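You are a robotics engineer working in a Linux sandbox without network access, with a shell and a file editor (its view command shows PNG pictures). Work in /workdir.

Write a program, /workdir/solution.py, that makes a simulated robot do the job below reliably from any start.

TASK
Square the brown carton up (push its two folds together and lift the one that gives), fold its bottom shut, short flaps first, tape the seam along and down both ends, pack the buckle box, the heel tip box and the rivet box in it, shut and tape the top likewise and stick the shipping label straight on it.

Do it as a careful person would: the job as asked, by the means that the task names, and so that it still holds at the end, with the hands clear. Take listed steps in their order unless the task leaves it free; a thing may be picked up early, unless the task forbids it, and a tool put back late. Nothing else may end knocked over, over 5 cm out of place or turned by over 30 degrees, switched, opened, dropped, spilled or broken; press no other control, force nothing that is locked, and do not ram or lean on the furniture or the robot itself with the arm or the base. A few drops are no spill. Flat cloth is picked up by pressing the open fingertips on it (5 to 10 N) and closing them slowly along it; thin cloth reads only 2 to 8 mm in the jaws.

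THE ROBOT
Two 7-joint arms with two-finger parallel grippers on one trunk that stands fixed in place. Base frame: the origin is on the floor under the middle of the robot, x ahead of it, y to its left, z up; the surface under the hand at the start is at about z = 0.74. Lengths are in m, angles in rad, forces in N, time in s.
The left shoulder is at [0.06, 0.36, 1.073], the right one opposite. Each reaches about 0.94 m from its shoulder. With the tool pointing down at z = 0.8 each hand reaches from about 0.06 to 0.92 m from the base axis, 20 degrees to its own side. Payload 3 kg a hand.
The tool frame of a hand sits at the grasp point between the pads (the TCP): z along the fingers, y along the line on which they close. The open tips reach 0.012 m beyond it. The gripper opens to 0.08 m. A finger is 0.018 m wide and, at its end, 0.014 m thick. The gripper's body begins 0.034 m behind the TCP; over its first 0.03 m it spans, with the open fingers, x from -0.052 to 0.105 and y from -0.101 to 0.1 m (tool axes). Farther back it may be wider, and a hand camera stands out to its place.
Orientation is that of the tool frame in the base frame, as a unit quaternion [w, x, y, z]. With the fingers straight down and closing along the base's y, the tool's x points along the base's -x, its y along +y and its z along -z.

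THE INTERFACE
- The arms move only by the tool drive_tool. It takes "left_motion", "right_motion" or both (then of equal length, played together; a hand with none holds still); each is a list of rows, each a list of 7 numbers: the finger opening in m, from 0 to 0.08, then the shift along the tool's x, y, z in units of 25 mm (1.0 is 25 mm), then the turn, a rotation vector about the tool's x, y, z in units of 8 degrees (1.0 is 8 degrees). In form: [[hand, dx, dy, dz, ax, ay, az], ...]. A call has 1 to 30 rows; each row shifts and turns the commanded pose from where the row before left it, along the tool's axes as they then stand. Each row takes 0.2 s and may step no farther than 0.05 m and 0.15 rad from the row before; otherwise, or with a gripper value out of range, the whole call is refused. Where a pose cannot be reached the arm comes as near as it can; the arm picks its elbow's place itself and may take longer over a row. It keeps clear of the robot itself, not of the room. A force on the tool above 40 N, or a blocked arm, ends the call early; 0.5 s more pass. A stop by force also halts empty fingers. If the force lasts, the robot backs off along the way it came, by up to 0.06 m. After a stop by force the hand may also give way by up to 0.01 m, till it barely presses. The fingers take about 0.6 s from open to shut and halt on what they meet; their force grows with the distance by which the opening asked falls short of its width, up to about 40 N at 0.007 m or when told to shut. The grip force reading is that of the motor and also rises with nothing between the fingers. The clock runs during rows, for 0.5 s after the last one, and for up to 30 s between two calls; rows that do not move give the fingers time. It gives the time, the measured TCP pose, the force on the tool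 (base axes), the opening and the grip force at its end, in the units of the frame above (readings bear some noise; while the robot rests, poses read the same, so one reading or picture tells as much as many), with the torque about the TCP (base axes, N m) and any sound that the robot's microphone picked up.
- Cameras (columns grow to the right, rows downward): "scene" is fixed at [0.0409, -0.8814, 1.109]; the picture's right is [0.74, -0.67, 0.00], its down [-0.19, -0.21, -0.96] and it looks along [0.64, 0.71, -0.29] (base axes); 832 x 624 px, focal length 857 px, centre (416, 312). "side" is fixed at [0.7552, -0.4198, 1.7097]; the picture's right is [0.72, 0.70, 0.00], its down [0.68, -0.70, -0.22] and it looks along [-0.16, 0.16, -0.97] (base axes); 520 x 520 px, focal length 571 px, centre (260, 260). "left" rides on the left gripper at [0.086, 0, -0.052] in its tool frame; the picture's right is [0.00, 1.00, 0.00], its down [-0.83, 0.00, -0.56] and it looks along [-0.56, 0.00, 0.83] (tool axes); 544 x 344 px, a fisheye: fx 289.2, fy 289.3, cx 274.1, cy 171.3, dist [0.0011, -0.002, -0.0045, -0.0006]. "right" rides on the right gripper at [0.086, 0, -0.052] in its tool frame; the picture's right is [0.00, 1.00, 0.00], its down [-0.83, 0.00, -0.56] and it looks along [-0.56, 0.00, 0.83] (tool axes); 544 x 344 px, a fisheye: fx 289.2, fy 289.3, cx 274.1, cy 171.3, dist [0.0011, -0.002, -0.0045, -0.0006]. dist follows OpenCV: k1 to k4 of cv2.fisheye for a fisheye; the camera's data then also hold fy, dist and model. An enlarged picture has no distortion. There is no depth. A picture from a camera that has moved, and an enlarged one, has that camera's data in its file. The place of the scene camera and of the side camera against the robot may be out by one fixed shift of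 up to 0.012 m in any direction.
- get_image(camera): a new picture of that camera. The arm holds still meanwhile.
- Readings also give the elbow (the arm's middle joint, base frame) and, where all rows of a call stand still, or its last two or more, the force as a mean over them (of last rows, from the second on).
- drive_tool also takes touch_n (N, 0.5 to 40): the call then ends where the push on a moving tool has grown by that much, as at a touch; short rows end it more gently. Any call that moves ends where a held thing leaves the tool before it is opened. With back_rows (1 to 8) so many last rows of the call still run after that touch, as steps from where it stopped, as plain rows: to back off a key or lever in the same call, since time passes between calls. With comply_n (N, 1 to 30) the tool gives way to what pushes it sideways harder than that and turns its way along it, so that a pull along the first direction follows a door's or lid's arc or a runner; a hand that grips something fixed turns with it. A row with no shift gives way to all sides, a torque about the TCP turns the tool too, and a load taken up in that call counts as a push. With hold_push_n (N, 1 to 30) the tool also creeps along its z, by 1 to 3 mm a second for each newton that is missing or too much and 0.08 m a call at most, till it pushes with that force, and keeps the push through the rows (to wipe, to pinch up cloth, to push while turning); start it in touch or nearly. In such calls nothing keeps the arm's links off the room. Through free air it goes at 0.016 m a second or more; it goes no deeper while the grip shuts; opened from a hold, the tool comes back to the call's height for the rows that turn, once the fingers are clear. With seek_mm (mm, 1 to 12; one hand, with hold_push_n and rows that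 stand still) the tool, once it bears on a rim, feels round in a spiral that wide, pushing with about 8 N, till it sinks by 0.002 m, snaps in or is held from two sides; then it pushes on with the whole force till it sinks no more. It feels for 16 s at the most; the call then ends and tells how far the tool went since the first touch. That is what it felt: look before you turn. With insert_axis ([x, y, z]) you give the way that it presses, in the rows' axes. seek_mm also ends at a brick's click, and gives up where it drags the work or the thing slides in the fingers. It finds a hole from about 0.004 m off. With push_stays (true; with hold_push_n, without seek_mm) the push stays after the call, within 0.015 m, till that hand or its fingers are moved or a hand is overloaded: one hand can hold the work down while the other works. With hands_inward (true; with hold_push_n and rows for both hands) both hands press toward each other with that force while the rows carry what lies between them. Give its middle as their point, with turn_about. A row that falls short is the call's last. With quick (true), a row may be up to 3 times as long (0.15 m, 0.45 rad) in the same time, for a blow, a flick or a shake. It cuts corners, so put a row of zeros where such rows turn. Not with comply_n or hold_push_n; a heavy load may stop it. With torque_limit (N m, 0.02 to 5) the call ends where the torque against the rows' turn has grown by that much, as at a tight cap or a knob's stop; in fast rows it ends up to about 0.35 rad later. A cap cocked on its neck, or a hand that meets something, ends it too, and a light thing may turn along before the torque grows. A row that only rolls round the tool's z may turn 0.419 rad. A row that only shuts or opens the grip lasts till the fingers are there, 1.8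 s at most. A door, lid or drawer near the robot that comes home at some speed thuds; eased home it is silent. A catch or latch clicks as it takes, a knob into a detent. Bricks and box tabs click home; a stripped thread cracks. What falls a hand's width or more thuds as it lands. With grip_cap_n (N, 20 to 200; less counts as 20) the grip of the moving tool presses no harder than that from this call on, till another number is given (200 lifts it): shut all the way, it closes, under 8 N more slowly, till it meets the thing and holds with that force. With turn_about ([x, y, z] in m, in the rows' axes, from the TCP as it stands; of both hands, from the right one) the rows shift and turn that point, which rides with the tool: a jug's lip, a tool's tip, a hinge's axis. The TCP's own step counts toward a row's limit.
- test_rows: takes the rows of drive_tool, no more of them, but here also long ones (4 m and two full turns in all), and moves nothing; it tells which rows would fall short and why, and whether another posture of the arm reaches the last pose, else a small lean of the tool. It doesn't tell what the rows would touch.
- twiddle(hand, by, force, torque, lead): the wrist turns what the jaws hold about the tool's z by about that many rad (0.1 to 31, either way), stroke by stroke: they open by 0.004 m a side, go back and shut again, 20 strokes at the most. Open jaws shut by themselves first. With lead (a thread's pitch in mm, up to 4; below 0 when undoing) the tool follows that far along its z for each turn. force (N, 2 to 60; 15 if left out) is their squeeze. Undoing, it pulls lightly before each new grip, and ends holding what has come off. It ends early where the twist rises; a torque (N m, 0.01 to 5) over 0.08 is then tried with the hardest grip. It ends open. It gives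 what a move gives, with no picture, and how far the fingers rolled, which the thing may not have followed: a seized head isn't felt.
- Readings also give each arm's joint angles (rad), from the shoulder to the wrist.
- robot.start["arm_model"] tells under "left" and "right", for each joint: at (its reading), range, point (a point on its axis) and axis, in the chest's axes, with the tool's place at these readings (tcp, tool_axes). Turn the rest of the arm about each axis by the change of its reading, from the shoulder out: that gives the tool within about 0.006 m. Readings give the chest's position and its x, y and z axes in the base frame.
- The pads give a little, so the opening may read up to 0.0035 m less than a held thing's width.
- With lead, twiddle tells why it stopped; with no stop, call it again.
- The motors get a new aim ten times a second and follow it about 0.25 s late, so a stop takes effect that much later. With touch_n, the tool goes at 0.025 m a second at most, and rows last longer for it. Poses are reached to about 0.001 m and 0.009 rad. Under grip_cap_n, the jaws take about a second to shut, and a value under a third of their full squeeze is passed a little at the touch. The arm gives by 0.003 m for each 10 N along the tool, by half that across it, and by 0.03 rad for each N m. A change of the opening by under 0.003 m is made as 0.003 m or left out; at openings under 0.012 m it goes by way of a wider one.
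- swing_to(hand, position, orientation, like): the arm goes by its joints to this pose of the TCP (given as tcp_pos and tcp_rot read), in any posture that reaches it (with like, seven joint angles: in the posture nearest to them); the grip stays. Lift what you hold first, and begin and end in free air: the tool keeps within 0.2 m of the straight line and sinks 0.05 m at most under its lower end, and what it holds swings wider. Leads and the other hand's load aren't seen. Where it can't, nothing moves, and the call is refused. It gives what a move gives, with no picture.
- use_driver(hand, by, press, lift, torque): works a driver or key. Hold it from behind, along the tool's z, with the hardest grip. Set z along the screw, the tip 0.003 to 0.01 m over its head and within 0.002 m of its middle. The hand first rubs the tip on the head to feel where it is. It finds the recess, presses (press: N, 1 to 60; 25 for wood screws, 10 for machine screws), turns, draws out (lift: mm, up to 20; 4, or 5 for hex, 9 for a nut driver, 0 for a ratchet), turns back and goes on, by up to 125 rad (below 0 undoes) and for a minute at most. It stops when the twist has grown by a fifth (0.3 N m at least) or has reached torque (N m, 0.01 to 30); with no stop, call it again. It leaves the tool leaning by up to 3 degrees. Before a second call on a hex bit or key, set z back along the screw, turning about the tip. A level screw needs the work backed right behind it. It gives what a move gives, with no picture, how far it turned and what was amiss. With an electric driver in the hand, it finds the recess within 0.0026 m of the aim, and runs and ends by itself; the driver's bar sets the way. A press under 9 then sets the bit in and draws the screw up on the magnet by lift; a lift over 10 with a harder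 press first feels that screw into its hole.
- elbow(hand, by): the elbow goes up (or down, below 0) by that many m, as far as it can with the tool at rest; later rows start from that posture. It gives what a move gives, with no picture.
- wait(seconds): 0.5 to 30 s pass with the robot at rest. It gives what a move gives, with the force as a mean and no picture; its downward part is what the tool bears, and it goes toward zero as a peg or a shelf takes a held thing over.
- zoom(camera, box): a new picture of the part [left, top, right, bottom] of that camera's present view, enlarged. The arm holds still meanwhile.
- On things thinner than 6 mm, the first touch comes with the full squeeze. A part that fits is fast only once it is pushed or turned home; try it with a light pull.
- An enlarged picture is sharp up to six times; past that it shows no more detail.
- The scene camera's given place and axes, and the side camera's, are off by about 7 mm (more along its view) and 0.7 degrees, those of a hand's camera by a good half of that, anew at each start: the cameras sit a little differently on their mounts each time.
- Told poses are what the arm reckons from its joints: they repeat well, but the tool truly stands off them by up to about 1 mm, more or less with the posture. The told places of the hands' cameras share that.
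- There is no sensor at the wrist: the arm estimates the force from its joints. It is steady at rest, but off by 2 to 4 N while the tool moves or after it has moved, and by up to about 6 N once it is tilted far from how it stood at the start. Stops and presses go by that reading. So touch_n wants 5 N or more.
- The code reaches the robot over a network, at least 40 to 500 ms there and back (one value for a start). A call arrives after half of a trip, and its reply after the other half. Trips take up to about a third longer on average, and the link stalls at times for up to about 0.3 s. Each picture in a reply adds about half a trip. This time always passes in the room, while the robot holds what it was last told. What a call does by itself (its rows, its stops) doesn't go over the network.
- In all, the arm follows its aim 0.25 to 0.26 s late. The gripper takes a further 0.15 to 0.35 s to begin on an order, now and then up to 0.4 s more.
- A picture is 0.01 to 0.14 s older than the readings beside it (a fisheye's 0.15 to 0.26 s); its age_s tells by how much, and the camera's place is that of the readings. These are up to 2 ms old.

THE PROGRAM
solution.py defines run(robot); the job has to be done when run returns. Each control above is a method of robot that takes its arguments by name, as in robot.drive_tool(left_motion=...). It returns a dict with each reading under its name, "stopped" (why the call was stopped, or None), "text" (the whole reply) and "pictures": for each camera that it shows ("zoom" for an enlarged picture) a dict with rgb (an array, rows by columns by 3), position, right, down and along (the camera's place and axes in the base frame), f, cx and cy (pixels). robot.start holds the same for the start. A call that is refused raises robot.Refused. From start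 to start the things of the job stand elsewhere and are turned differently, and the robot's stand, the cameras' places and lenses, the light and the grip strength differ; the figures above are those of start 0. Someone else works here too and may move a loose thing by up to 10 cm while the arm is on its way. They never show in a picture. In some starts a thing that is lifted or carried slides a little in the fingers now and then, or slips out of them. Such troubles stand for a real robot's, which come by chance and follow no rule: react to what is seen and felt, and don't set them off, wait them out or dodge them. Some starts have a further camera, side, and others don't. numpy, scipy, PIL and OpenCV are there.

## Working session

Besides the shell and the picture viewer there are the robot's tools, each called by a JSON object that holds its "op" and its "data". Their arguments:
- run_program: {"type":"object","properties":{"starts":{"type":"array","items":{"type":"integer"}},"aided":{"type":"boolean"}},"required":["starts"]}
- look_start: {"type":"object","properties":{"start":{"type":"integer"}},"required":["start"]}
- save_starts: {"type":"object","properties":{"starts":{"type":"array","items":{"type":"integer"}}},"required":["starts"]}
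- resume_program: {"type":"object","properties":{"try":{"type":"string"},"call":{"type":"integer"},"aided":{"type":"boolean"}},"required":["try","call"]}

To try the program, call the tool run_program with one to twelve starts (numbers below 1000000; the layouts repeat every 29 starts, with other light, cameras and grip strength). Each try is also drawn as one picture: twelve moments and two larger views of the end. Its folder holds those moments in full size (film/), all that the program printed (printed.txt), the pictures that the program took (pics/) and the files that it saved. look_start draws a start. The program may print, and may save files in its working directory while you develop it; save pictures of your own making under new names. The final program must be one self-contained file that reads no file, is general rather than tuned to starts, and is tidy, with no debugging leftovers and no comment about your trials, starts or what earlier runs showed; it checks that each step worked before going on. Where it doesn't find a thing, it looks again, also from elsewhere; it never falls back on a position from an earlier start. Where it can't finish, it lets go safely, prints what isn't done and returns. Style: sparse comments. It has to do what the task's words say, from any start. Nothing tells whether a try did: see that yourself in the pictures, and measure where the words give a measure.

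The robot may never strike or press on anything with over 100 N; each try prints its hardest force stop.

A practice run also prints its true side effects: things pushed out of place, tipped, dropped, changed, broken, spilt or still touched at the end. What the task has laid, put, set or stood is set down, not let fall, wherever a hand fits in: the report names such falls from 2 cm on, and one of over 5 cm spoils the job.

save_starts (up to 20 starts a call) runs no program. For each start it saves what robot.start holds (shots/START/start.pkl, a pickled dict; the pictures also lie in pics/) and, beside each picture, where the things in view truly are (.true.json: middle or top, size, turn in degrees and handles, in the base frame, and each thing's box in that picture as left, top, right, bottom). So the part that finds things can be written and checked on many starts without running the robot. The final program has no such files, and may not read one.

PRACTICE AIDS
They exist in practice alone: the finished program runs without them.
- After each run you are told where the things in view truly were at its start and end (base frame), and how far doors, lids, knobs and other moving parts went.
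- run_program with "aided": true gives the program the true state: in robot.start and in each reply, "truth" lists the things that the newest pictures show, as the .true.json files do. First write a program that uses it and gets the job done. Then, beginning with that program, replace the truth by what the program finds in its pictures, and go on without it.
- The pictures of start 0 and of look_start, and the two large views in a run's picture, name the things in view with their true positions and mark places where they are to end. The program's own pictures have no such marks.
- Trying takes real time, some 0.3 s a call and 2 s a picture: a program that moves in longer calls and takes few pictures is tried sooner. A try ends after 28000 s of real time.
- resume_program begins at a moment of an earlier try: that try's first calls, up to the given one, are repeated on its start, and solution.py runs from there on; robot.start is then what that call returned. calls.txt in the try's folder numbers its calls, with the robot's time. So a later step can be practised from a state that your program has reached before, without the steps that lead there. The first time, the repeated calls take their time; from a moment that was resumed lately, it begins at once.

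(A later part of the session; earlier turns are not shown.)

View /workdir/pics/e090a.png

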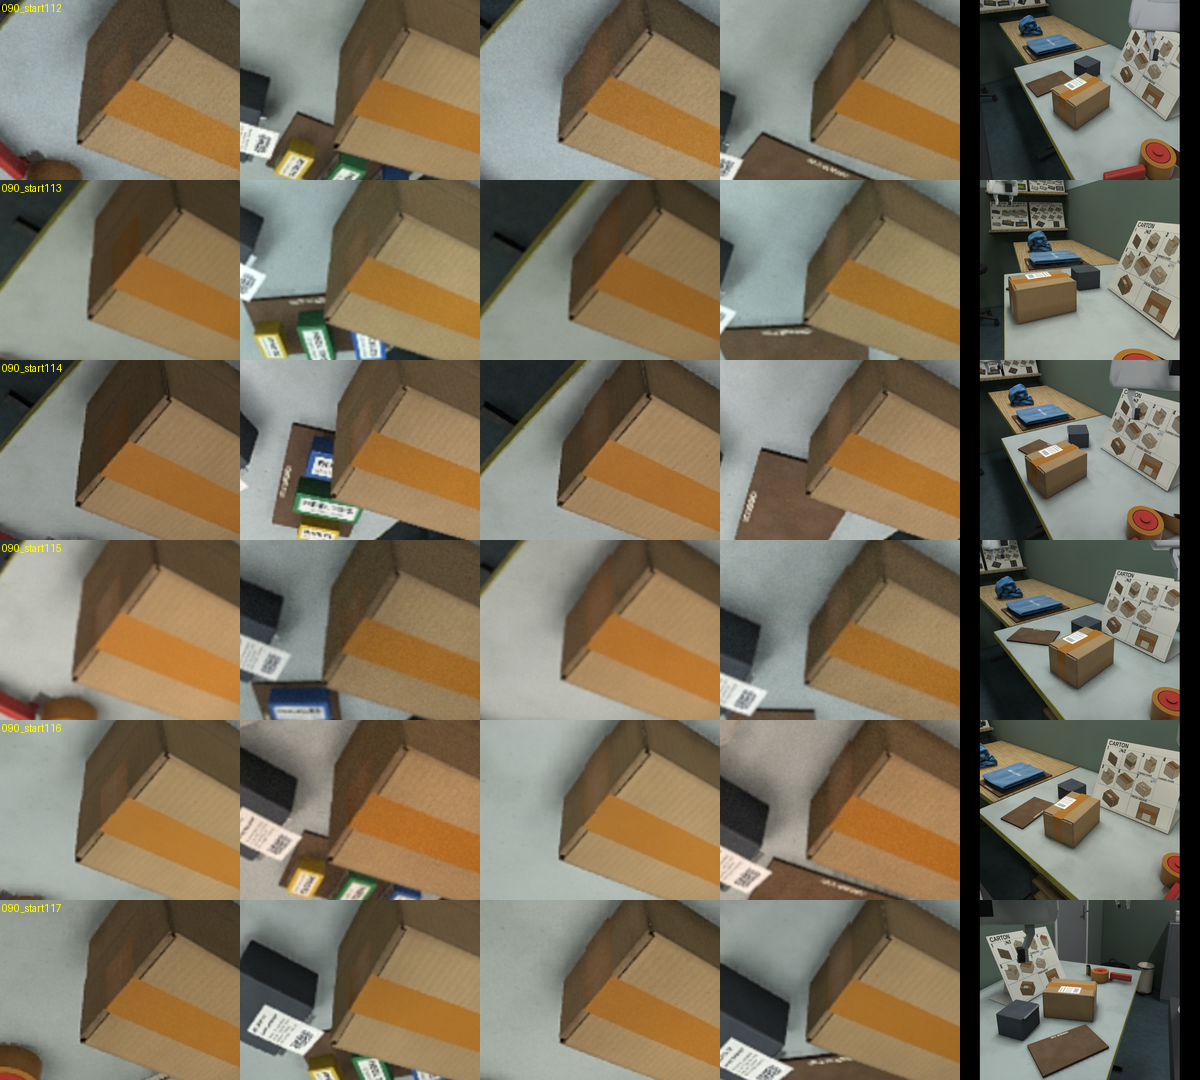

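View /workdir/pics/e090b.png

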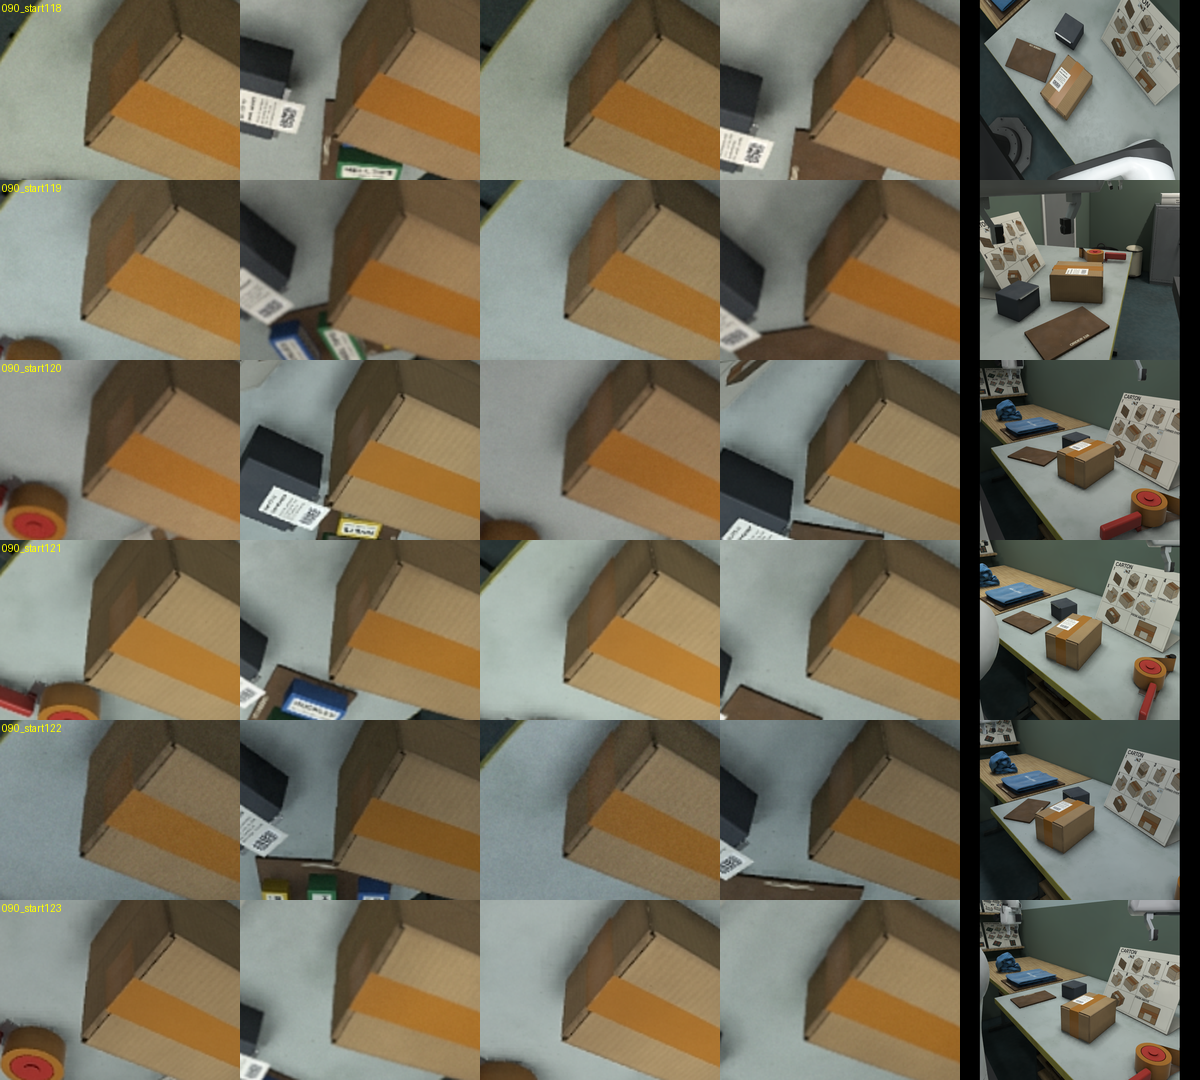

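{"op": "run_program", "data": {"starts": [124,125,126,127,128,129,130,131,132,133,134,135]}}

```text
start 124: the program ran to its end; ended at 849 s after 418 calls; force stops 0; side effects: none; picture: runs/091_start124/film.png
truly, at the start (base frame, m): brown carton middle [0.533, -0.328, 0.742], turned -98.0 degrees; buckle box middle [0.458, 0.1, 0.766], turned 17.0 degrees; brown carton inside top [0.492, -0.322, 0.818], turned -98.0 degrees; heel tip box middle [0.484, 0.016, 0.767], turned 17.0 degrees; rivet box middle [0.508, -0.064, 0.764], turned 17.0 degrees; shipping label middle [0.646, -0.057, 0.815], turned -92.0 degrees; order board middle [0.473, 0.016, 0.744], turned -73.0 degrees; brown carton back bottom flap middle [0.428, -0.465, 0.751], turned to 0.0 degrees (shut 90.0, open 0.0); brown carton back wall middle [0.514, -0.476, 0.751], turned to 178.0 degrees (shut 90.0, open 0.0); brown carton right bottom flap middle [0.428, -0.495, 0.744], turned to -0.0 degrees (shut 90.0, open 0.0); brown carton right wall middle [0.51, -0.506, 0.744], turned to 2.0 degrees (shut 90.0, open 0.0); brown carton back top flap middle [0.599, -0.488, 0.751], turned to 0.0 degrees (shut 90.0, open 0.0); brown carton right top flap middle [0.591, -0.517, 0.744], turned to -0.0 degrees (shut 90.0, open 0.0); brown carton front bottom flap middle [0.448, -0.316, 0.742], turned to 0.0 degrees (shut 90.0, open 0.0); brown carton left bottom flap middle [0.456, -0.287, 0.748], turned to 0.0 degrees (shut 90.0, open 0.0); brown carton left wall middle [0.537, -0.298, 0.748], turned to 2.0 degrees (shut 90.0, open 0.0)
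truly, at the end (base frame, m): brown carton middle [0.586, -0.313, 0.79], turned -174.0 degrees; buckle box middle [0.576, -0.237, 0.761], turned -84.0 degrees; brown carton inside top [0.578, -0.236, 0.748], turned -174.0 degrees; heel tip box middle [0.629, -0.231, 0.766], turned -82.0 degrees; rivet box middle [0.522, -0.244, 0.763], turned -84.0 degrees; shipping label middle [0.572, -0.198, 0.84], turned -84.0 degrees; red tape gun middle [0.502, -0.661, 0.769], turned -24.0 degrees; folded blue t-shirt middle [0.654, 0.438, 0.777], turned -89.0 degrees; folded blue t-shirt middle [0.662, 0.441, 0.757], turned -91.0 degrees; shirt board middle [0.64, 0.44, 0.744], turned -90.0 degrees; order board middle [0.473, 0.016, 0.744], turned -73.0 degrees
truly, parts that move: brown carton back bottom flap turns from 90 (shut) to 0 (open) degrees: 0 at the start, -1.9 to 90.3 on the way, 90 at the end; brown carton back wall turns from 90 (shut) to 0 (open) degrees: 178 at the start, 45.3 to 178 on the way, 90.3 at the end; brown carton right bottom flap turns from 90 (shut) to 0 (open) degrees: -0 at the start, -0 to 113.3 on the way, 89.7 at the end; brown carton right wall turns from 90 (shut) to 0 (open) degrees: 2 at the start, 2 to 134.7 on the way, 89.7 at the end; brown carton back top flap turns from 90 (shut) to 0 (open) degrees: 0 at the start, 0 to 90.3 on the way, 90.3 at the end; brown carton right top flap turns from 90 (shut) to 0 (open) degrees: -0 at the start, -2 to 114.3 on the way, 90 at the end; brown carton front bottom flap turns from 90 (shut) to 0 (open) degrees: 0 at the start, -0.8 to 90.3 on the way, 90 at the end; brown carton left bottom flap turns from 90 (shut) to 0 (open) degrees: 0 at the start, 0 to 109.2 on the way, 89.7 at the end

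start 125: the program ran to its end; ended at 832 s after 426 calls; force stops 0; side effects: none; picture: runs/091_start125/film.png
truly, at the start (base frame, m): brown carton middle [0.681, -0.133, 0.742], turned -86.0 degrees; buckle box middle [0.687, 0.121, 0.766], turned -139.0 degrees; brown carton inside top [0.639, -0.136, 0.818], turned -86.0 degrees; heel tip box middle [0.63, 0.188, 0.767], turned -139.0 degrees; rivet box middle [0.575, 0.251, 0.764], turned -139.0 degrees; shipping label middle [0.835, 0.174, 0.815], turned -102.0 degrees; brown carton front bottom flap middle [0.595, -0.139, 0.742], turned to 0.0 degrees (shut 90.0, open 0.0); brown carton back bottom flap middle [0.605, -0.289, 0.751], turned to 0.0 degrees (shut 90.0, open 0.0); brown carton left bottom flap middle [0.596, -0.109, 0.748], turned to 0.0 degrees (shut 90.0, open 0.0); brown carton right bottom flap middle [0.611, -0.319, 0.744], turned to -0.0 degrees (shut 90.0, open 0.0); brown carton back wall middle [0.691, -0.283, 0.751], turned to 178.0 degrees (shut 90.0, open 0.0); brown carton left wall middle [0.679, -0.103, 0.748], turned to 2.0 degrees (shut 90.0, open 0.0); brown carton left top flap middle [0.761, -0.097, 0.748], turned to 0.0 degrees (shut 90.0, open 0.0); brown carton front top flap middle [0.767, -0.127, 0.742], turned to 0.0 degrees (shut 90.0, open 0.0); brown carton back top flap middle [0.777, -0.277, 0.751], turned to 0.0 degrees (shut 90.0, open 0.0); order board middle [0.64, 0.192, 0.744], turned 131.0 degrees
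truly, at the end (base frame, m): brown carton middle [0.624, -0.244, 0.79], turned -169.0 degrees; buckle box middle [0.611, -0.169, 0.761], turned 101.0 degrees; brown carton inside top [0.609, -0.169, 0.748], turned -169.0 degrees; heel tip box middle [0.665, -0.157, 0.766], turned 102.0 degrees; rivet box middle [0.541, -0.182, 0.763], turned 98.0 degrees; shipping label middle [0.601, -0.13, 0.84], turned -79.0 degrees; red tape gun middle [0.705, -0.494, 0.769], turned 22.0 degrees; order board middle [0.64, 0.192, 0.744], turned 131.0 degrees; brown carton front top flap middle [0.617, -0.207, 0.838], turned to 90.2 degrees (shut 90.0, open 0.0)
truly, parts that move: brown carton front bottom flap turns from 90 (shut) to 0 (open) degrees: 0 at the start, -0.7 to 90.3 on the way, 90 at the end; brown carton back bottom flap turns from 90 (shut) to 0 (open) degrees: 0 at the start, -2 to 90.3 on the way, 90 at the end; brown carton left bottom flap turns from 90 (shut) to 0 (open) degrees: 0 at the start, 0 to 111.1 on the way, 89.7 at the end; brown carton right bottom flap turns from 90 (shut) to 0 (open) degrees: -0 at the start, -0 to 110.8 on the way, 89.7 at the end; brown carton back wall turns from 90 (shut) to 0 (open) degrees: 178 at the start, 45.9 to 178 on the way, 90.5 at the end; brown carton left wall turns from 90 (shut) to 0 (open) degrees: 2 at the start, 2 to 134.1 on the way, 89.5 at the end; brown carton left top flap turns from 90 (shut) to 0 (open) degrees: 0 at the start, -3.4 to 109.7 on the way, 90 at the end; brown carton front top flap turns from 90 (shut) to 0 (open) degrees: 0 at the start, -0.8 to 90.3 on the way, 90.2 at the end

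start 126: the program ran to its end; ended at 911 s after 430 calls; force stops 0; side effects: none; picture: runs/091_start126/film.png
truly, at the start (base frame, m): brown carton middle [0.545, -0.255, 0.742], turned -90.0 degrees; buckle box middle [0.514, -0.026, 0.766], turned -170.0 degrees; brown carton inside top [0.502, -0.255, 0.818], turned -90.0 degrees; heel tip box middle [0.499, 0.06, 0.767], turned -170.0 degrees; rivet box middle [0.484, 0.143, 0.764], turned -170.0 degrees; shipping label middle [0.682, -0.01, 0.815], turned -90.0 degrees; order board middle [0.509, 0.059, 0.744], turned 100.0 degrees; label feeder middle [0.72, -0.01, 0.777], turned -90.0 degrees; brown carton left bottom flap middle [0.462, -0.225, 0.748], turned to 0.0 degrees (shut 90.0, open 0.0); brown carton left wall middle [0.545, -0.225, 0.748], turned to 2.0 degrees (shut 90.0, open 0.0); brown carton front bottom flap middle [0.458, -0.255, 0.742], turned to 0.0 degrees (shut 90.0, open 0.0); brown carton back bottom flap middle [0.458, -0.405, 0.751], turned to 0.0 degrees (shut 90.0, open 0.0); brown carton back wall middle [0.545, -0.405, 0.751], turned to 178.0 degrees (shut 90.0, open 0.0); brown carton right bottom flap middle [0.462, -0.435, 0.744], turned to -0.0 degrees (shut 90.0, open 0.0); brown carton right wall middle [0.545, -0.435, 0.744], turned to 2.0 degrees (shut 90.0, open 0.0); brown carton left top flap middle [0.627, -0.225, 0.748], turned to 0.0 degrees (shut 90.0, open 0.0)
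truly, at the end (base frame, m): brown carton middle [0.597, -0.274, 0.79], turned -169.0 degrees; buckle box middle [0.581, -0.197, 0.761], turned 101.0 degrees; brown carton inside top [0.582, -0.198, 0.748], turned -169.0 degrees; heel tip box middle [0.635, -0.187, 0.766], turned 101.0 degrees; rivet box middle [0.526, -0.209, 0.763], turned 100.0 degrees; shipping label middle [0.575, -0.162, 0.84], turned -79.0 degrees; red tape gun middle [0.562, -0.632, 0.769], turned 0.0 degrees; folded blue t-shirt middle [0.704, 0.488, 0.777], turned -89.0 degrees; folded blue t-shirt middle [0.711, 0.491, 0.757], turned -91.0 degrees; shirt board middle [0.69, 0.49, 0.744], turned -90.0 degrees; order board middle [0.509, 0.059, 0.744], turned 100.0 degrees
truly, parts that move: brown carton left bottom flap turns from 90 (shut) to 0 (open) degrees: 0 at the start, 0 to 111.1 on the way, 89.7 at the end; brown carton left wall turns from 90 (shut) to 0 (open) degrees: 2 at the start, 2 to 133.6 on the way, 89.6 at the end; brown carton front bottom flap turns from 90 (shut) to 0 (open) degrees: 0 at the start, -0.8 to 90.3 on the way, 90 at the end; brown carton back bottom flap turns from 90 (shut) to 0 (open) degrees: 0 at the start, -2.1 to 90.3 on the way, 90 at the end; brown carton back wall turns from 90 (shut) to 0 (open) degrees: 178 at the start, 46.4 to 178 on the way, 90.4 at the end; brown carton right bottom flap turns from 90 (shut) to 0 (open) degrees: -0 at the start, -0 to 113.4 on the way, 89.7 at the end; brown carton right wall turns from 90 (shut) to 0 (open) degrees: 2 at the start, 2 to 133.6 on the way, 89.6 at the end; brown carton left top flap turns from 90 (shut) to 0 (open) degrees: 0 at the start, -3.5 to 111.4 on the way, 89.9 at the end

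start 127: the program ran to its end; ended at 968 s after 437 calls; force stops 0; side effects: none; picture: runs/091_start127/film.png
truly, at the start (base frame, m): brown carton middle [0.672, -0.234, 0.742], turned -112.0 degrees; buckle box middle [0.693, 0.083, 0.766], turned -113.0 degrees; brown carton inside top [0.633, -0.218, 0.818], turned -112.0 degrees; heel tip box middle [0.612, 0.118, 0.767], turned -113.0 degrees; rivet box middle [0.535, 0.151, 0.764], turned -113.0 degrees; shipping label middle [0.816, -0.004, 0.815], turned -73.0 degrees; brown carton back bottom flap middle [0.537, -0.341, 0.751], turned to 0.0 degrees (shut 90.0, open 0.0); order board middle [0.619, 0.126, 0.744], turned 157.0 degrees; brown carton right bottom flap middle [0.529, -0.37, 0.744], turned to -0.0 degrees (shut 90.0, open 0.0); brown carton front bottom flap middle [0.592, -0.202, 0.742], turned to 0.0 degrees (shut 90.0, open 0.0); brown carton back wall middle [0.617, -0.373, 0.751], turned to 178.0 degrees (shut 90.0, open 0.0); brown carton left bottom flap middle [0.607, -0.175, 0.748], turned to 0.0 degrees (shut 90.0, open 0.0); brown carton left wall middle [0.683, -0.206, 0.748], turned to 2.0 degrees (shut 90.0, open 0.0); brown carton back top flap middle [0.697, -0.405, 0.751], turned to 0.0 degrees (shut 90.0, open 0.0); label feeder middle [0.852, 0.007, 0.777], turned -73.0 degrees; brown carton front top flap middle [0.752, -0.266, 0.742], turned to 0.0 degrees (shut 90.0, open 0.0)
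truly, at the end (base frame, m): brown carton middle [0.597, -0.246, 0.79], turned -167.0 degrees; buckle box middle [0.575, -0.171, 0.761], turned -77.0 degrees; brown carton inside top [0.58, -0.171, 0.748], turned -167.0 degrees; heel tip box middle [0.635, -0.16, 0.766], turned -77.0 degrees; rivet box middle [0.523, -0.185, 0.763], turned -78.0 degrees; shipping label middle [0.573, -0.135, 0.84], turned -77.0 degrees; red tape gun middle [0.651, -0.648, 0.769], turned 17.0 degrees; order board middle [0.619, 0.126, 0.744], turned 157.0 degrees
truly, parts that move: brown carton back bottom flap turns from 90 (shut) to 0 (open) degrees: 0 at the start, -2 to 90.3 on the way, 90 at the end; brown carton right bottom flap turns from 90 (shut) to 0 (open) degrees: -0 at the start, -0 to 115.1 on the way, 89.7 at the end; brown carton front bottom flap turns from 90 (shut) to 0 (open) degrees: 0 at the start, -0.4 to 90.3 on the way, 90 at the end; brown carton back wall turns from 90 (shut) to 0 (open) degrees: 178 at the start, 45.3 to 178 on the way, 90.3 at the end; brown carton left bottom flap turns from 90 (shut) to 0 (open) degrees: 0 at the start, 0 to 106.9 on the way, 89.7 at the end; brown carton left wall turns from 90 (shut) to 0 (open) degrees: 2 at the start, 2 to 134.7 on the way, 89.7 at the end; brown carton back top flap turns from 90 (shut) to 0 (open) degrees: 0 at the start, -0.4 to 90.3 on the way, 90.3 at the end; brown carton front top flap turns from 90 (shut) to 0 (open) degrees: 0 at the start, -0.4 to 90.3 on the way, 90.2 at the end
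Trying again: the rivet box was not found

start 128: the program ran to its end; ended at 922 s after 411 calls; force stops 0; side effects: none; picture: runs/091_start128/film.png
truly, at the start (base frame, m): brown carton middle [0.556, -0.243, 0.742], turned -87.0 degrees; buckle box middle [0.54, 0.187, 0.766], turned 23.0 degrees; brown carton inside top [0.514, -0.245, 0.818], turned -87.0 degrees; heel tip box middle [0.575, 0.106, 0.767], turned 23.0 degrees; rivet box middle [0.608, 0.029, 0.764], turned 23.0 degrees; shipping label middle [0.748, 0.014, 0.815], turned -91.0 degrees; order board middle [0.564, 0.105, 0.744], turned -67.0 degrees; brown carton back wall middle [0.564, -0.392, 0.751], turned to 178.0 degrees (shut 90.0, open 0.0); brown carton back top flap middle [0.65, -0.388, 0.751], turned to 0.0 degrees (shut 90.0, open 0.0); brown carton right wall middle [0.565, -0.423, 0.744], turned to 2.0 degrees (shut 90.0, open 0.0); brown carton back bottom flap middle [0.478, -0.397, 0.751], turned to 0.0 degrees (shut 90.0, open 0.0); brown carton left wall middle [0.555, -0.213, 0.748], turned to 2.0 degrees (shut 90.0, open 0.0); brown carton right top flap middle [0.648, -0.418, 0.744], turned to -0.0 degrees (shut 90.0, open 0.0); brown carton front top flap middle [0.642, -0.238, 0.742], turned to 0.0 degrees (shut 90.0, open 0.0); brown carton right bottom flap middle [0.483, -0.427, 0.744], turned to -0.0 degrees (shut 90.0, open 0.0); brown carton left top flap middle [0.637, -0.208, 0.748], turned to 0.0 degrees (shut 90.0, open 0.0)
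truly, at the end (base frame, m): brown carton middle [0.602, -0.257, 0.79], turned -169.0 degrees; buckle box middle [0.585, -0.182, 0.761], turned -78.0 degrees; brown carton inside top [0.587, -0.182, 0.748], turned -169.0 degrees; heel tip box middle [0.639, -0.171, 0.766], turned -78.0 degrees; rivet box middle [0.526, -0.195, 0.763], turned -79.0 degrees; shipping label middle [0.579, -0.147, 0.84], turned -78.0 degrees; red tape gun middle [0.594, -0.628, 0.769], turned -16.0 degrees; folded blue t-shirt middle [0.755, 0.488, 0.777], turned -89.0 degrees; order board middle [0.564, 0.105, 0.744], turned -67.0 degrees; folded blue t-shirt middle [0.762, 0.491, 0.757], turned -91.0 degrees; shirt board middle [0.74, 0.49, 0.744], turned -90.0 degrees
truly, parts that move: brown carton back wall turns from 90 (shut) to 0 (open) degrees: 178 at the start, 45.1 to 178 on the way, 90.2 at the end; brown carton back top flap turns from 90 (shut) to 0 (open) degrees: 0 at the start, 0 to 90.3 on the way, 90.3 at the end; brown carton right wall turns from 90 (shut) to 0 (open) degrees: 2 at the start, 2 to 134.9 on the way, 89.8 at the end; brown carton back bottom flap turns from 90 (shut) to 0 (open) degrees: 0 at the start, -2 to 90.3 on the way, 90 at the end; brown carton left wall turns from 90 (shut) to 0 (open) degrees: 2 at the start, 2 to 134.9 on the way, 89.8 at the end; brown carton right top flap turns from 90 (shut) to 0 (open) degrees: -0 at the start, -0 to 112.1 on the way, 90 at the end; brown carton front top flap turns from 90 (shut) to 0 (open) degrees: 0 at the start, -0.6 to 90.3 on the way, 90.2 at the end; brown carton right bottom flap turns from 90 (shut) to 0 (open) degrees: -0 at the start, -0 to 114 on the way, 89.7 at the end

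start 129: the program ran to its end; ended at 808 s after 418 calls; force stops 0; side effects: none; picture: runs/091_start129/film.png
truly, at the start (base frame, m): brown carton middle [0.542, -0.286, 0.742], turned -83.0 degrees; buckle box middle [0.504, 0.095, 0.766], turned -16.0 degrees; brown carton inside top [0.5, -0.291, 0.818], turned -83.0 degrees; heel tip box middle [0.48, 0.01, 0.767], turned -16.0 degrees; rivet box middle [0.457, -0.071, 0.764], turned -16.0 degrees; shipping label middle [0.675, -0.028, 0.815], turned -96.0 degrees; brown carton back wall middle [0.56, -0.435, 0.751], turned to 178.0 degrees (shut 90.0, open 0.0); brown carton back bottom flap middle [0.474, -0.445, 0.751], turned to 0.0 degrees (shut 90.0, open 0.0); brown carton right wall middle [0.564, -0.465, 0.744], turned to 2.0 degrees (shut 90.0, open 0.0); brown carton right bottom flap middle [0.482, -0.475, 0.744], turned to -0.0 degrees (shut 90.0, open 0.0); brown carton left wall middle [0.539, -0.256, 0.748], turned to 2.0 degrees (shut 90.0, open 0.0); brown carton front bottom flap middle [0.457, -0.296, 0.742], turned to 0.0 degrees (shut 90.0, open 0.0); brown carton back top flap middle [0.646, -0.425, 0.751], turned to 0.0 degrees (shut 90.0, open 0.0); brown carton left bottom flap middle [0.457, -0.266, 0.748], turned to 0.0 degrees (shut 90.0, open 0.0); brown carton front top flap middle [0.628, -0.276, 0.742], turned to 0.0 degrees (shut 90.0, open 0.0); order board middle [0.471, 0.016, 0.744], turned -106.0 degrees
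truly, at the end (base frame, m): brown carton middle [0.595, -0.297, 0.79], turned -172.0 degrees; buckle box middle [0.582, -0.22, 0.761], turned -82.0 degrees; brown carton inside top [0.584, -0.221, 0.748], turned -172.0 degrees; heel tip box middle [0.636, -0.21, 0.766], turned -82.0 degrees; rivet box middle [0.53, -0.228, 0.763], turned -82.0 degrees; shipping label middle [0.579, -0.184, 0.84], turned -82.0 degrees; red tape gun middle [0.549, -0.607, 0.769], turned 4.0 degrees; folded blue t-shirt middle [0.704, 0.488, 0.777], turned -89.0 degrees; folded blue t-shirt middle [0.711, 0.491, 0.757], turned -91.0 degrees; shirt board middle [0.69, 0.49, 0.744], turned -90.0 degrees
truly, parts that move: brown carton back wall turns from 90 (shut) to 0 (open) degrees: 178 at the start, 45.7 to 178 on the way, 90.5 at the end; brown carton back bottom flap turns from 90 (shut) to 0 (open) degrees: 0 at the start, -2 to 90.3 on the way, 90 at the end; brown carton right wall turns from 90 (shut) to 0 (open) degrees: 2 at the start, 2 to 134.3 on the way, 89.5 at the end; brown carton right bottom flap turns from 90 (shut) to 0 (open) degrees: -0 at the start, -0 to 114.2 on the way, 89.7 at the end; brown carton left wall turns from 90 (shut) to 0 (open) degrees: 2 at the start, 2 to 134.3 on the way, 89.5 at the end; brown carton front bottom flap turns from 90 (shut) to 0 (open) degrees: 0 at the start, -0.5 to 90.3 on the way, 90 at the end; brown carton back top flap turns from 90 (shut) to 0 (open) degrees: 0 at the start, -0.5 to 90.3 on the way, 90.3 at the end; brown carton left bottom flap turns from 90 (shut) to 0 (open) degrees: 0 at the start, 0 to 108.4 on the way, 89.7 at the end

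start 130: the program ran to its end; ended at 823 s after 407 calls; force stops 0; side effects: none; picture: runs/091_start130/film.png
truly, at the start (base frame, m): brown carton middle [0.611, -0.153, 0.742], turned -70.0 degrees; buckle box middle [0.487, 0.2, 0.766], turned 94.0 degrees; brown carton inside top [0.572, -0.167, 0.818], turned -70.0 degrees; heel tip box middle [0.575, 0.206, 0.767], turned 94.0 degrees; rivet box middle [0.659, 0.213, 0.764], turned 94.0 degrees; shipping label middle [0.808, 0.078, 0.815], turned -104.0 degrees; brown carton left bottom flap middle [0.523, -0.152, 0.748], turned to 0.0 degrees (shut 90.0, open 0.0); brown carton front bottom flap middle [0.53, -0.182, 0.742], turned to 0.0 degrees (shut 90.0, open 0.0); brown carton left wall middle [0.601, -0.124, 0.748], turned to 2.0 degrees (shut 90.0, open 0.0); order board middle [0.573, 0.196, 0.744], turned 4.0 degrees; brown carton back bottom flap middle [0.58, -0.323, 0.751], turned to 0.0 degrees (shut 90.0, open 0.0); brown carton back wall middle [0.661, -0.294, 0.751], turned to 178.0 degrees (shut 90.0, open 0.0); brown carton left top flap middle [0.679, -0.097, 0.748], turned to 0.0 degrees (shut 90.0, open 0.0); brown carton front top flap middle [0.693, -0.124, 0.742], turned to 0.0 degrees (shut 90.0, open 0.0); brown carton right bottom flap middle [0.594, -0.35, 0.744], turned to -0.0 degrees (shut 90.0, open 0.0); brown carton right wall middle [0.672, -0.323, 0.744], turned to 2.0 degrees (shut 90.0, open 0.0)
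truly, at the end (base frame, m): brown carton middle [0.597, -0.245, 0.79], turned -167.0 degrees; buckle box middle [0.579, -0.172, 0.761], turned 103.0 degrees; brown carton inside top [0.579, -0.17, 0.748], turned -167.0 degrees; heel tip box middle [0.633, -0.157, 0.766], turned 103.0 degrees; rivet box middle [0.525, -0.185, 0.763], turned 103.0 degrees; shipping label middle [0.582, -0.132, 0.84], turned -77.0 degrees; red tape gun middle [0.681, -0.612, 0.769], turned 20.0 degrees; order board middle [0.573, 0.196, 0.744], turned 4.0 degrees
truly, parts that move: brown carton left bottom flap turns from 90 (shut) to 0 (open) degrees: 0 at the start, 0 to 112 on the way, 89.7 at the end; brown carton front bottom flap turns from 90 (shut) to 0 (open) degrees: 0 at the start, -0.4 to 90.3 on the way, 90 at the end; brown carton left wall turns from 90 (shut) to 0 (open) degrees: 2 at the start, 2 to 135 on the way, 89.7 at the end; brown carton back bottom flap turns from 90 (shut) to 0 (open) degrees: 0 at the start, -2.1 to 90.3 on the way, 90 at the end; brown carton back wall turns from 90 (shut) to 0 (open) degrees: 178 at the start, 45 to 178 on the way, 90.3 at the end; brown carton left top flap turns from 90 (shut) to 0 (open) degrees: 0 at the start, -3.8 to 111.2 on the way, 90 at the end; brown carton front top flap turns from 90 (shut) to 0 (open) degrees: 0 at the start, -0.2 to 90.3 on the way, 90.2 at the end; brown carton right bottom flap turns from 90 (shut) to 0 (open) degrees: -0 at the start, -0 to 110.3 on the way, 89.7 at the end

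start 131: the program ran to its end; ended at 920 s after 415 calls; force stops 0; side effects: none; picture: runs/091_start131/film.png
truly, at the start (base frame, m): brown carton middle [0.494, -0.224, 0.742], turned -16.0 degrees; buckle box middle [0.452, 0.066, 0.766], turned -169.0 degrees; brown carton inside top [0.482, -0.264, 0.818], turned -16.0 degrees; heel tip box middle [0.436, 0.152, 0.767], turned -169.0 degrees; rivet box middle [0.42, 0.235, 0.764], turned -169.0 degrees; shipping label middle [0.708, 0.114, 0.815], turned -102.0 degrees; order board middle [0.446, 0.151, 0.744], turned 101.0 degrees; brown carton back bottom flap middle [0.614, -0.349, 0.751], turned to 0.0 degrees (shut 90.0, open 0.0); brown carton right bottom flap middle [0.644, -0.354, 0.744], turned to -0.0 degrees (shut 90.0, open 0.0); brown carton front bottom flap middle [0.47, -0.307, 0.742], turned to 0.0 degrees (shut 90.0, open 0.0); red tape gun middle [0.525, -0.557, 0.769], turned 10.0 degrees; brown carton left bottom flap middle [0.442, -0.295, 0.748], turned to 0.0 degrees (shut 90.0, open 0.0); label feeder middle [0.746, 0.106, 0.777], turned -102.0 degrees; brown carton back wall middle [0.638, -0.266, 0.751], turned to 178.0 degrees (shut 90.0, open 0.0); brown carton left wall middle [0.465, -0.215, 0.748], turned to 2.0 degrees (shut 90.0, open 0.0); brown carton back top flap middle [0.662, -0.183, 0.751], turned to 0.0 degrees (shut 90.0, open 0.0)
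truly, at the end (base frame, m): brown carton middle [0.602, -0.25, 0.79], turned -168.0 degrees; buckle box middle [0.585, -0.174, 0.761], turned 102.0 degrees; brown carton inside top [0.585, -0.175, 0.748], turned -168.0 degrees; heel tip box middle [0.639, -0.162, 0.766], turned 102.0 degrees; rivet box middle [0.531, -0.187, 0.763], turned 103.0 degrees; shipping label middle [0.574, -0.139, 0.84], turned -77.0 degrees; red tape gun middle [0.527, -0.561, 0.769], turned 10.0 degrees; order board middle [0.446, 0.151, 0.744], turned 101.0 degrees; folded blue t-shirt middle [0.704, 0.588, 0.777], turned -89.0 degrees
truly, parts that move: brown carton back bottom flap turns from 90 (shut) to 0 (open) degrees: 0 at the start, -2.1 to 90.3 on the way, 90 at the end; brown carton right bottom flap turns from 90 (shut) to 0 (open) degrees: -0 at the start, -0 to 114.1 on the way, 89.7 at the end; brown carton front bottom flap turns from 90 (shut) to 0 (open) degrees: 0 at the start, -0.5 to 90.3 on the way, 90 at the end; brown carton left bottom flap turns from 90 (shut) to 0 (open) degrees: 0 at the start, 0 to 110.7 on the way, 89.7 at the end; brown carton back wall turns from 90 (shut) to 0 (open) degrees: 178 at the start, 45 to 178 on the way, 90.3 at the end; brown carton left wall turns from 90 (shut) to 0 (open) degrees: 2 at the start, 2 to 135 on the way, 89.7 at the end; brown carton back top flap turns from 90 (shut) to 0 (open) degrees: 0 at the start, 0 to 90.3 on the way, 90.3 at the end; brown carton left top flap turns from 90 (shut) to 0 (open) degrees: 0 at the start, -3.1 to 115.7 on the way, 90 at the end

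start 132: the program ran to its end; ended at 902 s after 420 calls; force stops 0; side effects: none; picture: runs/091_start132/film.png
truly, at the start (base frame, m): brown carton middle [0.596, -0.113, 0.742], turned -79.0 degrees; buckle box middle [0.584, 0.247, 0.766], turned -39.0 degrees; brown carton inside top [0.555, -0.121, 0.818], turned -79.0 degrees; heel tip box middle [0.529, 0.178, 0.767], turned -39.0 degrees; rivet box middle [0.476, 0.113, 0.764], turned -39.0 degrees; shipping label middle [0.697, 0.163, 0.815], turned -91.0 degrees; brown carton back bottom flap middle [0.54, -0.276, 0.751], turned to 0.0 degrees (shut 90.0, open 0.0); label feeder middle [0.735, 0.162, 0.777], turned -91.0 degrees; brown carton back wall middle [0.624, -0.26, 0.751], turned to 178.0 degrees (shut 90.0, open 0.0); brown carton right bottom flap middle [0.549, -0.305, 0.744], turned to -0.0 degrees (shut 90.0, open 0.0); order board middle [0.523, 0.187, 0.744], turned -129.0 degrees; brown carton right wall middle [0.63, -0.29, 0.744], turned to 2.0 degrees (shut 90.0, open 0.0); brown carton front bottom flap middle [0.511, -0.129, 0.742], turned to 0.0 degrees (shut 90.0, open 0.0); brown carton left bottom flap middle [0.509, -0.099, 0.748], turned to 0.0 degrees (shut 90.0, open 0.0); brown carton back top flap middle [0.709, -0.243, 0.751], turned to 0.0 degrees (shut 90.0, open 0.0); brown carton left wall middle [0.59, -0.083, 0.748], turned to 2.0 degrees (shut 90.0, open 0.0)
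truly, at the end (base frame, m): brown carton middle [0.605, -0.246, 0.79], turned -168.0 degrees; buckle box middle [0.587, -0.169, 0.761], turned -78.0 degrees; brown carton inside top [0.589, -0.171, 0.748], turned -168.0 degrees; heel tip box middle [0.643, -0.158, 0.766], turned -78.0 degrees; rivet box middle [0.533, -0.181, 0.763], turned -78.0 degrees; shipping label middle [0.58, -0.135, 0.84], turned -78.0 degrees; red tape gun middle [0.556, -0.454, 0.769], turned -5.0 degrees; order board middle [0.523, 0.187, 0.744], turned -129.0 degrees; brown carton front top flap middle [0.597, -0.209, 0.838], turned to 90.2 degrees (shut 90.0, open 0.0); brown carton right top flap middle [0.521, -0.185, 0.834], turned to 90.0 degrees (shut 90.0, open 0.0)
truly, parts that move: brown carton back bottom flap turns from 90 (shut) to 0 (open) degrees: 0 at the start, -2 to 90.3 on the way, 90 at the end; brown carton back wall turns from 90 (shut) to 0 (open) degrees: 178 at the start, 45.1 to 178 on the way, 90.4 at the end; brown carton right bottom flap turns from 90 (shut) to 0 (open) degrees: -0 at the start, -0 to 112.3 on the way, 89.7 at the end; brown carton right wall turns from 90 (shut) to 0 (open) degrees: 2 at the start, 2 to 134.9 on the way, 89.6 at the end; brown carton front bottom flap turns from 90 (shut) to 0 (open) degrees: 0 at the start, -0.3 to 90.3 on the way, 90 at the end; brown carton left bottom flap turns from 90 (shut) to 0 (open) degrees: 0 at the start, 0 to 109.6 on the way, 89.7 at the end; brown carton back top flap turns from 90 (shut) to 0 (open) degrees: 0 at the start, 0 to 90.3 on the way, 90.3 at the end; brown carton left wall turns from 90 (shut) to 0 (open) degrees: 2 at the start, 2 to 134.9 on the way, 89.6 at the end

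start 133: the program ran to its end; ended at 876 s after 427 calls; force stops 0; side effects: none; picture: runs/091_start133/film.png
truly, at the start (base frame, m): brown carton middle [0.601, -0.119, 0.742], turned -70.0 degrees; buckle box middle [0.641, 0.25, 0.766], turned -12.0 degrees; brown carton inside top [0.561, -0.133, 0.818], turned -70.0 degrees; heel tip box middle [0.623, 0.164, 0.767], turned -12.0 degrees; rivet box middle [0.606, 0.082, 0.764], turned -12.0 degrees; shipping label middle [0.773, 0.079, 0.815], turned -87.0 degrees; brown carton back bottom flap middle [0.571, -0.289, 0.751], turned to 0.0 degrees (shut 90.0, open 0.0); brown carton back wall middle [0.652, -0.26, 0.751], turned to 178.0 degrees (shut 90.0, open 0.0); brown carton right bottom flap middle [0.585, -0.316, 0.744], turned to -0.0 degrees (shut 90.0, open 0.0); brown carton right wall middle [0.662, -0.289, 0.744], turned to 2.0 degrees (shut 90.0, open 0.0); brown carton back top flap middle [0.733, -0.231, 0.751], turned to 0.0 degrees (shut 90.0, open 0.0); brown carton front bottom flap middle [0.52, -0.149, 0.742], turned to 0.0 degrees (shut 90.0, open 0.0); brown carton left bottom flap middle [0.513, -0.119, 0.748], turned to 0.0 degrees (shut 90.0, open 0.0); brown carton left wall middle [0.59, -0.091, 0.748], turned to 2.0 degrees (shut 90.0, open 0.0); order board middle [0.614, 0.169, 0.744], turned -102.0 degrees; brown carton front top flap middle [0.682, -0.09, 0.742], turned to 0.0 degrees (shut 90.0, open 0.0)
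truly, at the end (base frame, m): brown carton middle [0.602, -0.247, 0.79], turned -167.0 degrees; buckle box middle [0.582, -0.172, 0.761], turned -78.0 degrees; brown carton inside top [0.584, -0.172, 0.748], turned -167.0 degrees; heel tip box middle [0.637, -0.16, 0.766], turned -77.0 degrees; rivet box middle [0.53, -0.182, 0.763], turned -75.0 degrees; shipping label middle [0.572, -0.135, 0.84], turned -77.0 degrees; red tape gun middle [0.663, -0.513, 0.769], turned 6.0 degrees; order board middle [0.614, 0.169, 0.744], turned -102.0 degrees
truly, parts that move: brown carton back bottom flap turns from 90 (shut) to 0 (open) degrees: 0 at the start, -2.1 to 90.3 on the way, 90 at the end; brown carton back wall turns from 90 (shut) to 0 (open) degrees: 178 at the start, 45.4 to 178 on the way, 90.3 at the end; brown carton right bottom flap turns from 90 (shut) to 0 (open) degrees: -0 at the start, -0 to 114.7 on the way, 89.7 at the end; brown carton right wall turns from 90 (shut) to 0 (open) degrees: 2 at the start, 2 to 134.6 on the way, 89.7 at the end; brown carton back top flap turns from 90 (shut) to 0 (open) degrees: 0 at the start, -0.1 to 90.3 on the way, 90.3 at the end; brown carton front bottom flap turns from 90 (shut) to 0 (open) degrees: 0 at the start, -0.8 to 90.3 on the way, 90 at the end; brown carton left bottom flap turns from 90 (shut) to 0 (open) degrees: 0 at the start, 0 to 108 on the way, 89.7 at the end; brown carton left wall turns from 90 (shut) to 0 (open) degrees: 2 at the start, 2 to 134.6 on the way, 89.7 at the end

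start 134: the program ran to its end; ended at 884 s after 407 calls; force stops 0; side effects: none; picture: runs/091_start134/film.png
truly, at the start (base frame, m): brown carton middle [0.51, -0.24, 0.742], turned -58.0 degrees; buckle box middle [0.471, 0.044, 0.766], turned 161.0 degrees; brown carton inside top [0.474, -0.263, 0.818], turned -58.0 degrees; heel tip box middle [0.499, 0.127, 0.767], turned 161.0 degrees; rivet box middle [0.526, 0.207, 0.764], turned 161.0 degrees; shipping label middle [0.689, 0.058, 0.815], turned -94.0 degrees; brown carton back bottom flap middle [0.517, -0.413, 0.751], turned to 0.0 degrees (shut 90.0, open 0.0); brown carton right bottom flap middle [0.537, -0.436, 0.744], turned to -0.0 degrees (shut 90.0, open 0.0); brown carton back wall middle [0.59, -0.367, 0.751], turned to 178.0 degrees (shut 90.0, open 0.0); brown carton right wall middle [0.606, -0.392, 0.744], turned to 2.0 degrees (shut 90.0, open 0.0); order board middle [0.508, 0.121, 0.744], turned 71.0 degrees; brown carton back top flap middle [0.663, -0.32, 0.751], turned to 0.0 degrees (shut 90.0, open 0.0); brown carton right top flap middle [0.676, -0.348, 0.744], turned to -0.0 degrees (shut 90.0, open 0.0); red tape gun middle [0.563, -0.617, 0.769], turned -10.0 degrees; label feeder middle [0.726, 0.056, 0.777], turned -94.0 degrees; brown carton front bottom flap middle [0.437, -0.286, 0.742], turned to 0.0 degrees (shut 90.0, open 0.0)
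truly, at the end (base frame, m): brown carton middle [0.597, -0.244, 0.79], turned -167.0 degrees; buckle box middle [0.58, -0.169, 0.761], turned 103.0 degrees; brown carton inside top [0.58, -0.169, 0.748], turned -167.0 degrees; heel tip box middle [0.634, -0.155, 0.766], turned 103.0 degrees; rivet box middle [0.524, -0.181, 0.763], turned 102.0 degrees; shipping label middle [0.575, -0.13, 0.84], turned -77.0 degrees; red tape gun middle [0.573, -0.618, 0.769], turned -10.0 degrees; folded blue t-shirt middle [0.704, 0.538, 0.777], turned -89.0 degrees; order board middle [0.508, 0.121, 0.744], turned 71.0 degrees; folded blue t-shirt middle [0.711, 0.541, 0.757], turned -91.0 degrees; shirt board middle [0.69, 0.54, 0.744], turned -90.0 degrees
truly, parts that move: brown carton back bottom flap turns from 90 (shut) to 0 (open) degrees: 0 at the start, -2 to 90.3 on the way, 90 at the end; brown carton right bottom flap turns from 90 (shut) to 0 (open) degrees: -0 at the start, -0 to 113.9 on the way, 89.7 at the end; brown carton back wall turns from 90 (shut) to 0 (open) degrees: 178 at the start, 45.3 to 178 on the way, 90.3 at the end; brown carton right wall turns from 90 (shut) to 0 (open) degrees: 2 at the start, 2 to 134.7 on the way, 89.7 at the end; brown carton back top flap turns from 90 (shut) to 0 (open) degrees: 0 at the start, -0.2 to 90.3 on the way, 90.3 at the end; brown carton right top flap turns from 90 (shut) to 0 (open) degrees: -0 at the start, -0 to 109.5 on the way, 89.9 at the end; brown carton front bottom flap turns from 90 (shut) to 0 (open) degrees: 0 at the start, -0.5 to 90.3 on the way, 90 at the end; brown carton left bottom flap turns from 90 (shut) to 0 (open) degrees: 0 at the start, 0 to 108.9 on the way, 89.7 at the end

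start 135: the program ran to its end; ended at 1045 s after 454 calls; force stops 0; side effects: none; picture: runs/091_start135/film.png
truly, at the start (base frame, m): brown carton middle [0.687, -0.181, 0.742], turned -80.0 degrees; buckle box middle [0.593, 0.065, 0.766], turned 163.0 degrees; brown carton inside top [0.646, -0.189, 0.818], turned -80.0 degrees; heel tip box middle [0.618, 0.149, 0.767], turned 163.0 degrees; rivet box middle [0.642, 0.229, 0.764], turned 163.0 degrees; shipping label middle [0.796, 0.044, 0.815], turned -85.0 degrees; order board middle [0.627, 0.143, 0.744], turned 73.0 degrees; brown carton left bottom flap middle [0.601, -0.166, 0.748], turned to 0.0 degrees (shut 90.0, open 0.0); brown carton front bottom flap middle [0.602, -0.196, 0.742], turned to 0.0 degrees (shut 90.0, open 0.0); brown carton back bottom flap middle [0.628, -0.344, 0.751], turned to 0.0 degrees (shut 90.0, open 0.0); brown carton left wall middle [0.682, -0.152, 0.748], turned to 2.0 degrees (shut 90.0, open 0.0); label feeder middle [0.834, 0.048, 0.777], turned -85.0 degrees; brown carton right bottom flap middle [0.637, -0.373, 0.744], turned to -0.0 degrees (shut 90.0, open 0.0); brown carton back wall middle [0.713, -0.329, 0.751], turned to 178.0 degrees (shut 90.0, open 0.0); brown carton right wall middle [0.718, -0.359, 0.744], turned to 2.0 degrees (shut 90.0, open 0.0); brown carton left top flap middle [0.764, -0.138, 0.748], turned to 0.0 degrees (shut 90.0, open 0.0)
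truly, at the end (base frame, m): brown carton middle [0.599, -0.248, 0.79], turned -167.0 degrees; buckle box middle [0.581, -0.173, 0.761], turned 103.0 degrees; brown carton inside top [0.582, -0.173, 0.748], turned -167.0 degrees; heel tip box middle [0.635, -0.16, 0.766], turned 103.0 degrees; rivet box middle [0.527, -0.186, 0.763], turned 104.0 degrees; shipping label middle [0.572, -0.138, 0.84], turned -77.0 degrees; red tape gun middle [0.668, -0.576, 0.769], turned 13.0 degrees; order board middle [0.627, 0.143, 0.744], turned 73.0 degrees
truly, parts that move: brown carton left bottom flap turns from 90 (shut) to 0 (open) degrees: 0 at the start, 0 to 118 on the way, 89.7 at the end; brown carton front bottom flap turns from 90 (shut) to 0 (open) degrees: 0 at the start, -0.4 to 90.3 on the way, 90 at the end; brown carton back bottom flap turns from 90 (shut) to 0 (open) degrees: 0 at the start, -2 to 90.3 on the way, 90 at the end; brown carton left wall turns from 90 (shut) to 0 (open) degrees: 2 at the start, 2 to 134.8 on the way, 89.5 at the end; brown carton right bottom flap turns from 90 (shut) to 0 (open) degrees: -0 at the start, -0 to 107.9 on the way, 89.7 at the end; brown carton back wall turns from 90 (shut) to 0 (open) degrees: 178 at the start, 45.2 to 178 on the way, 90.5 at the end; brown carton right wall turns from 90 (shut) to 0 (open) degrees: 2 at the start, 2 to 134.8 on the way, 89.5 at the end; brown carton left top flap turns from 90 (shut) to 0 (open) degrees: 0 at the start, -3.6 to 108.9 on the way, 89.9 at the end
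Trying again: a held thing slipped out
```

```bash
cd /workdir; for d in runs/091_*; do echo "$d: $(cat $d/printed.txt | tr '\n' '|')"; done; python3 tools/ends.py 091 pics/e091a.png 124 125 126 127 128 129; python3 tools/ends.py 091 pics/e091b.png 130 131 132 133 134 135
```

```text
runs/091_start124: 
runs/091_start125: 
runs/091_start126: 
runs/091_start127: Trying again: the rivet box was not found|
runs/091_start128: 
runs/091_start129: 
runs/091_start130: 
runs/091_start131: 
runs/091_start132: 
runs/091_start133: 
runs/091_start134: 
runs/091_start135: Trying again: a held thing slipped out|
091_start124 ['215', '430']
091_start125 ['436']
091_start126 ['223', '441']
091_start127 ['218', '453']
091_start128 ['210', '425']
091_start129 ['215', '429']
091_start130 ['200', '417']
091_start131 ['214', '428']
091_start132 ['219', '431']
091_start133 ['433']
091_start134 ['205', '419']
091_start135 ['214', '466']
```

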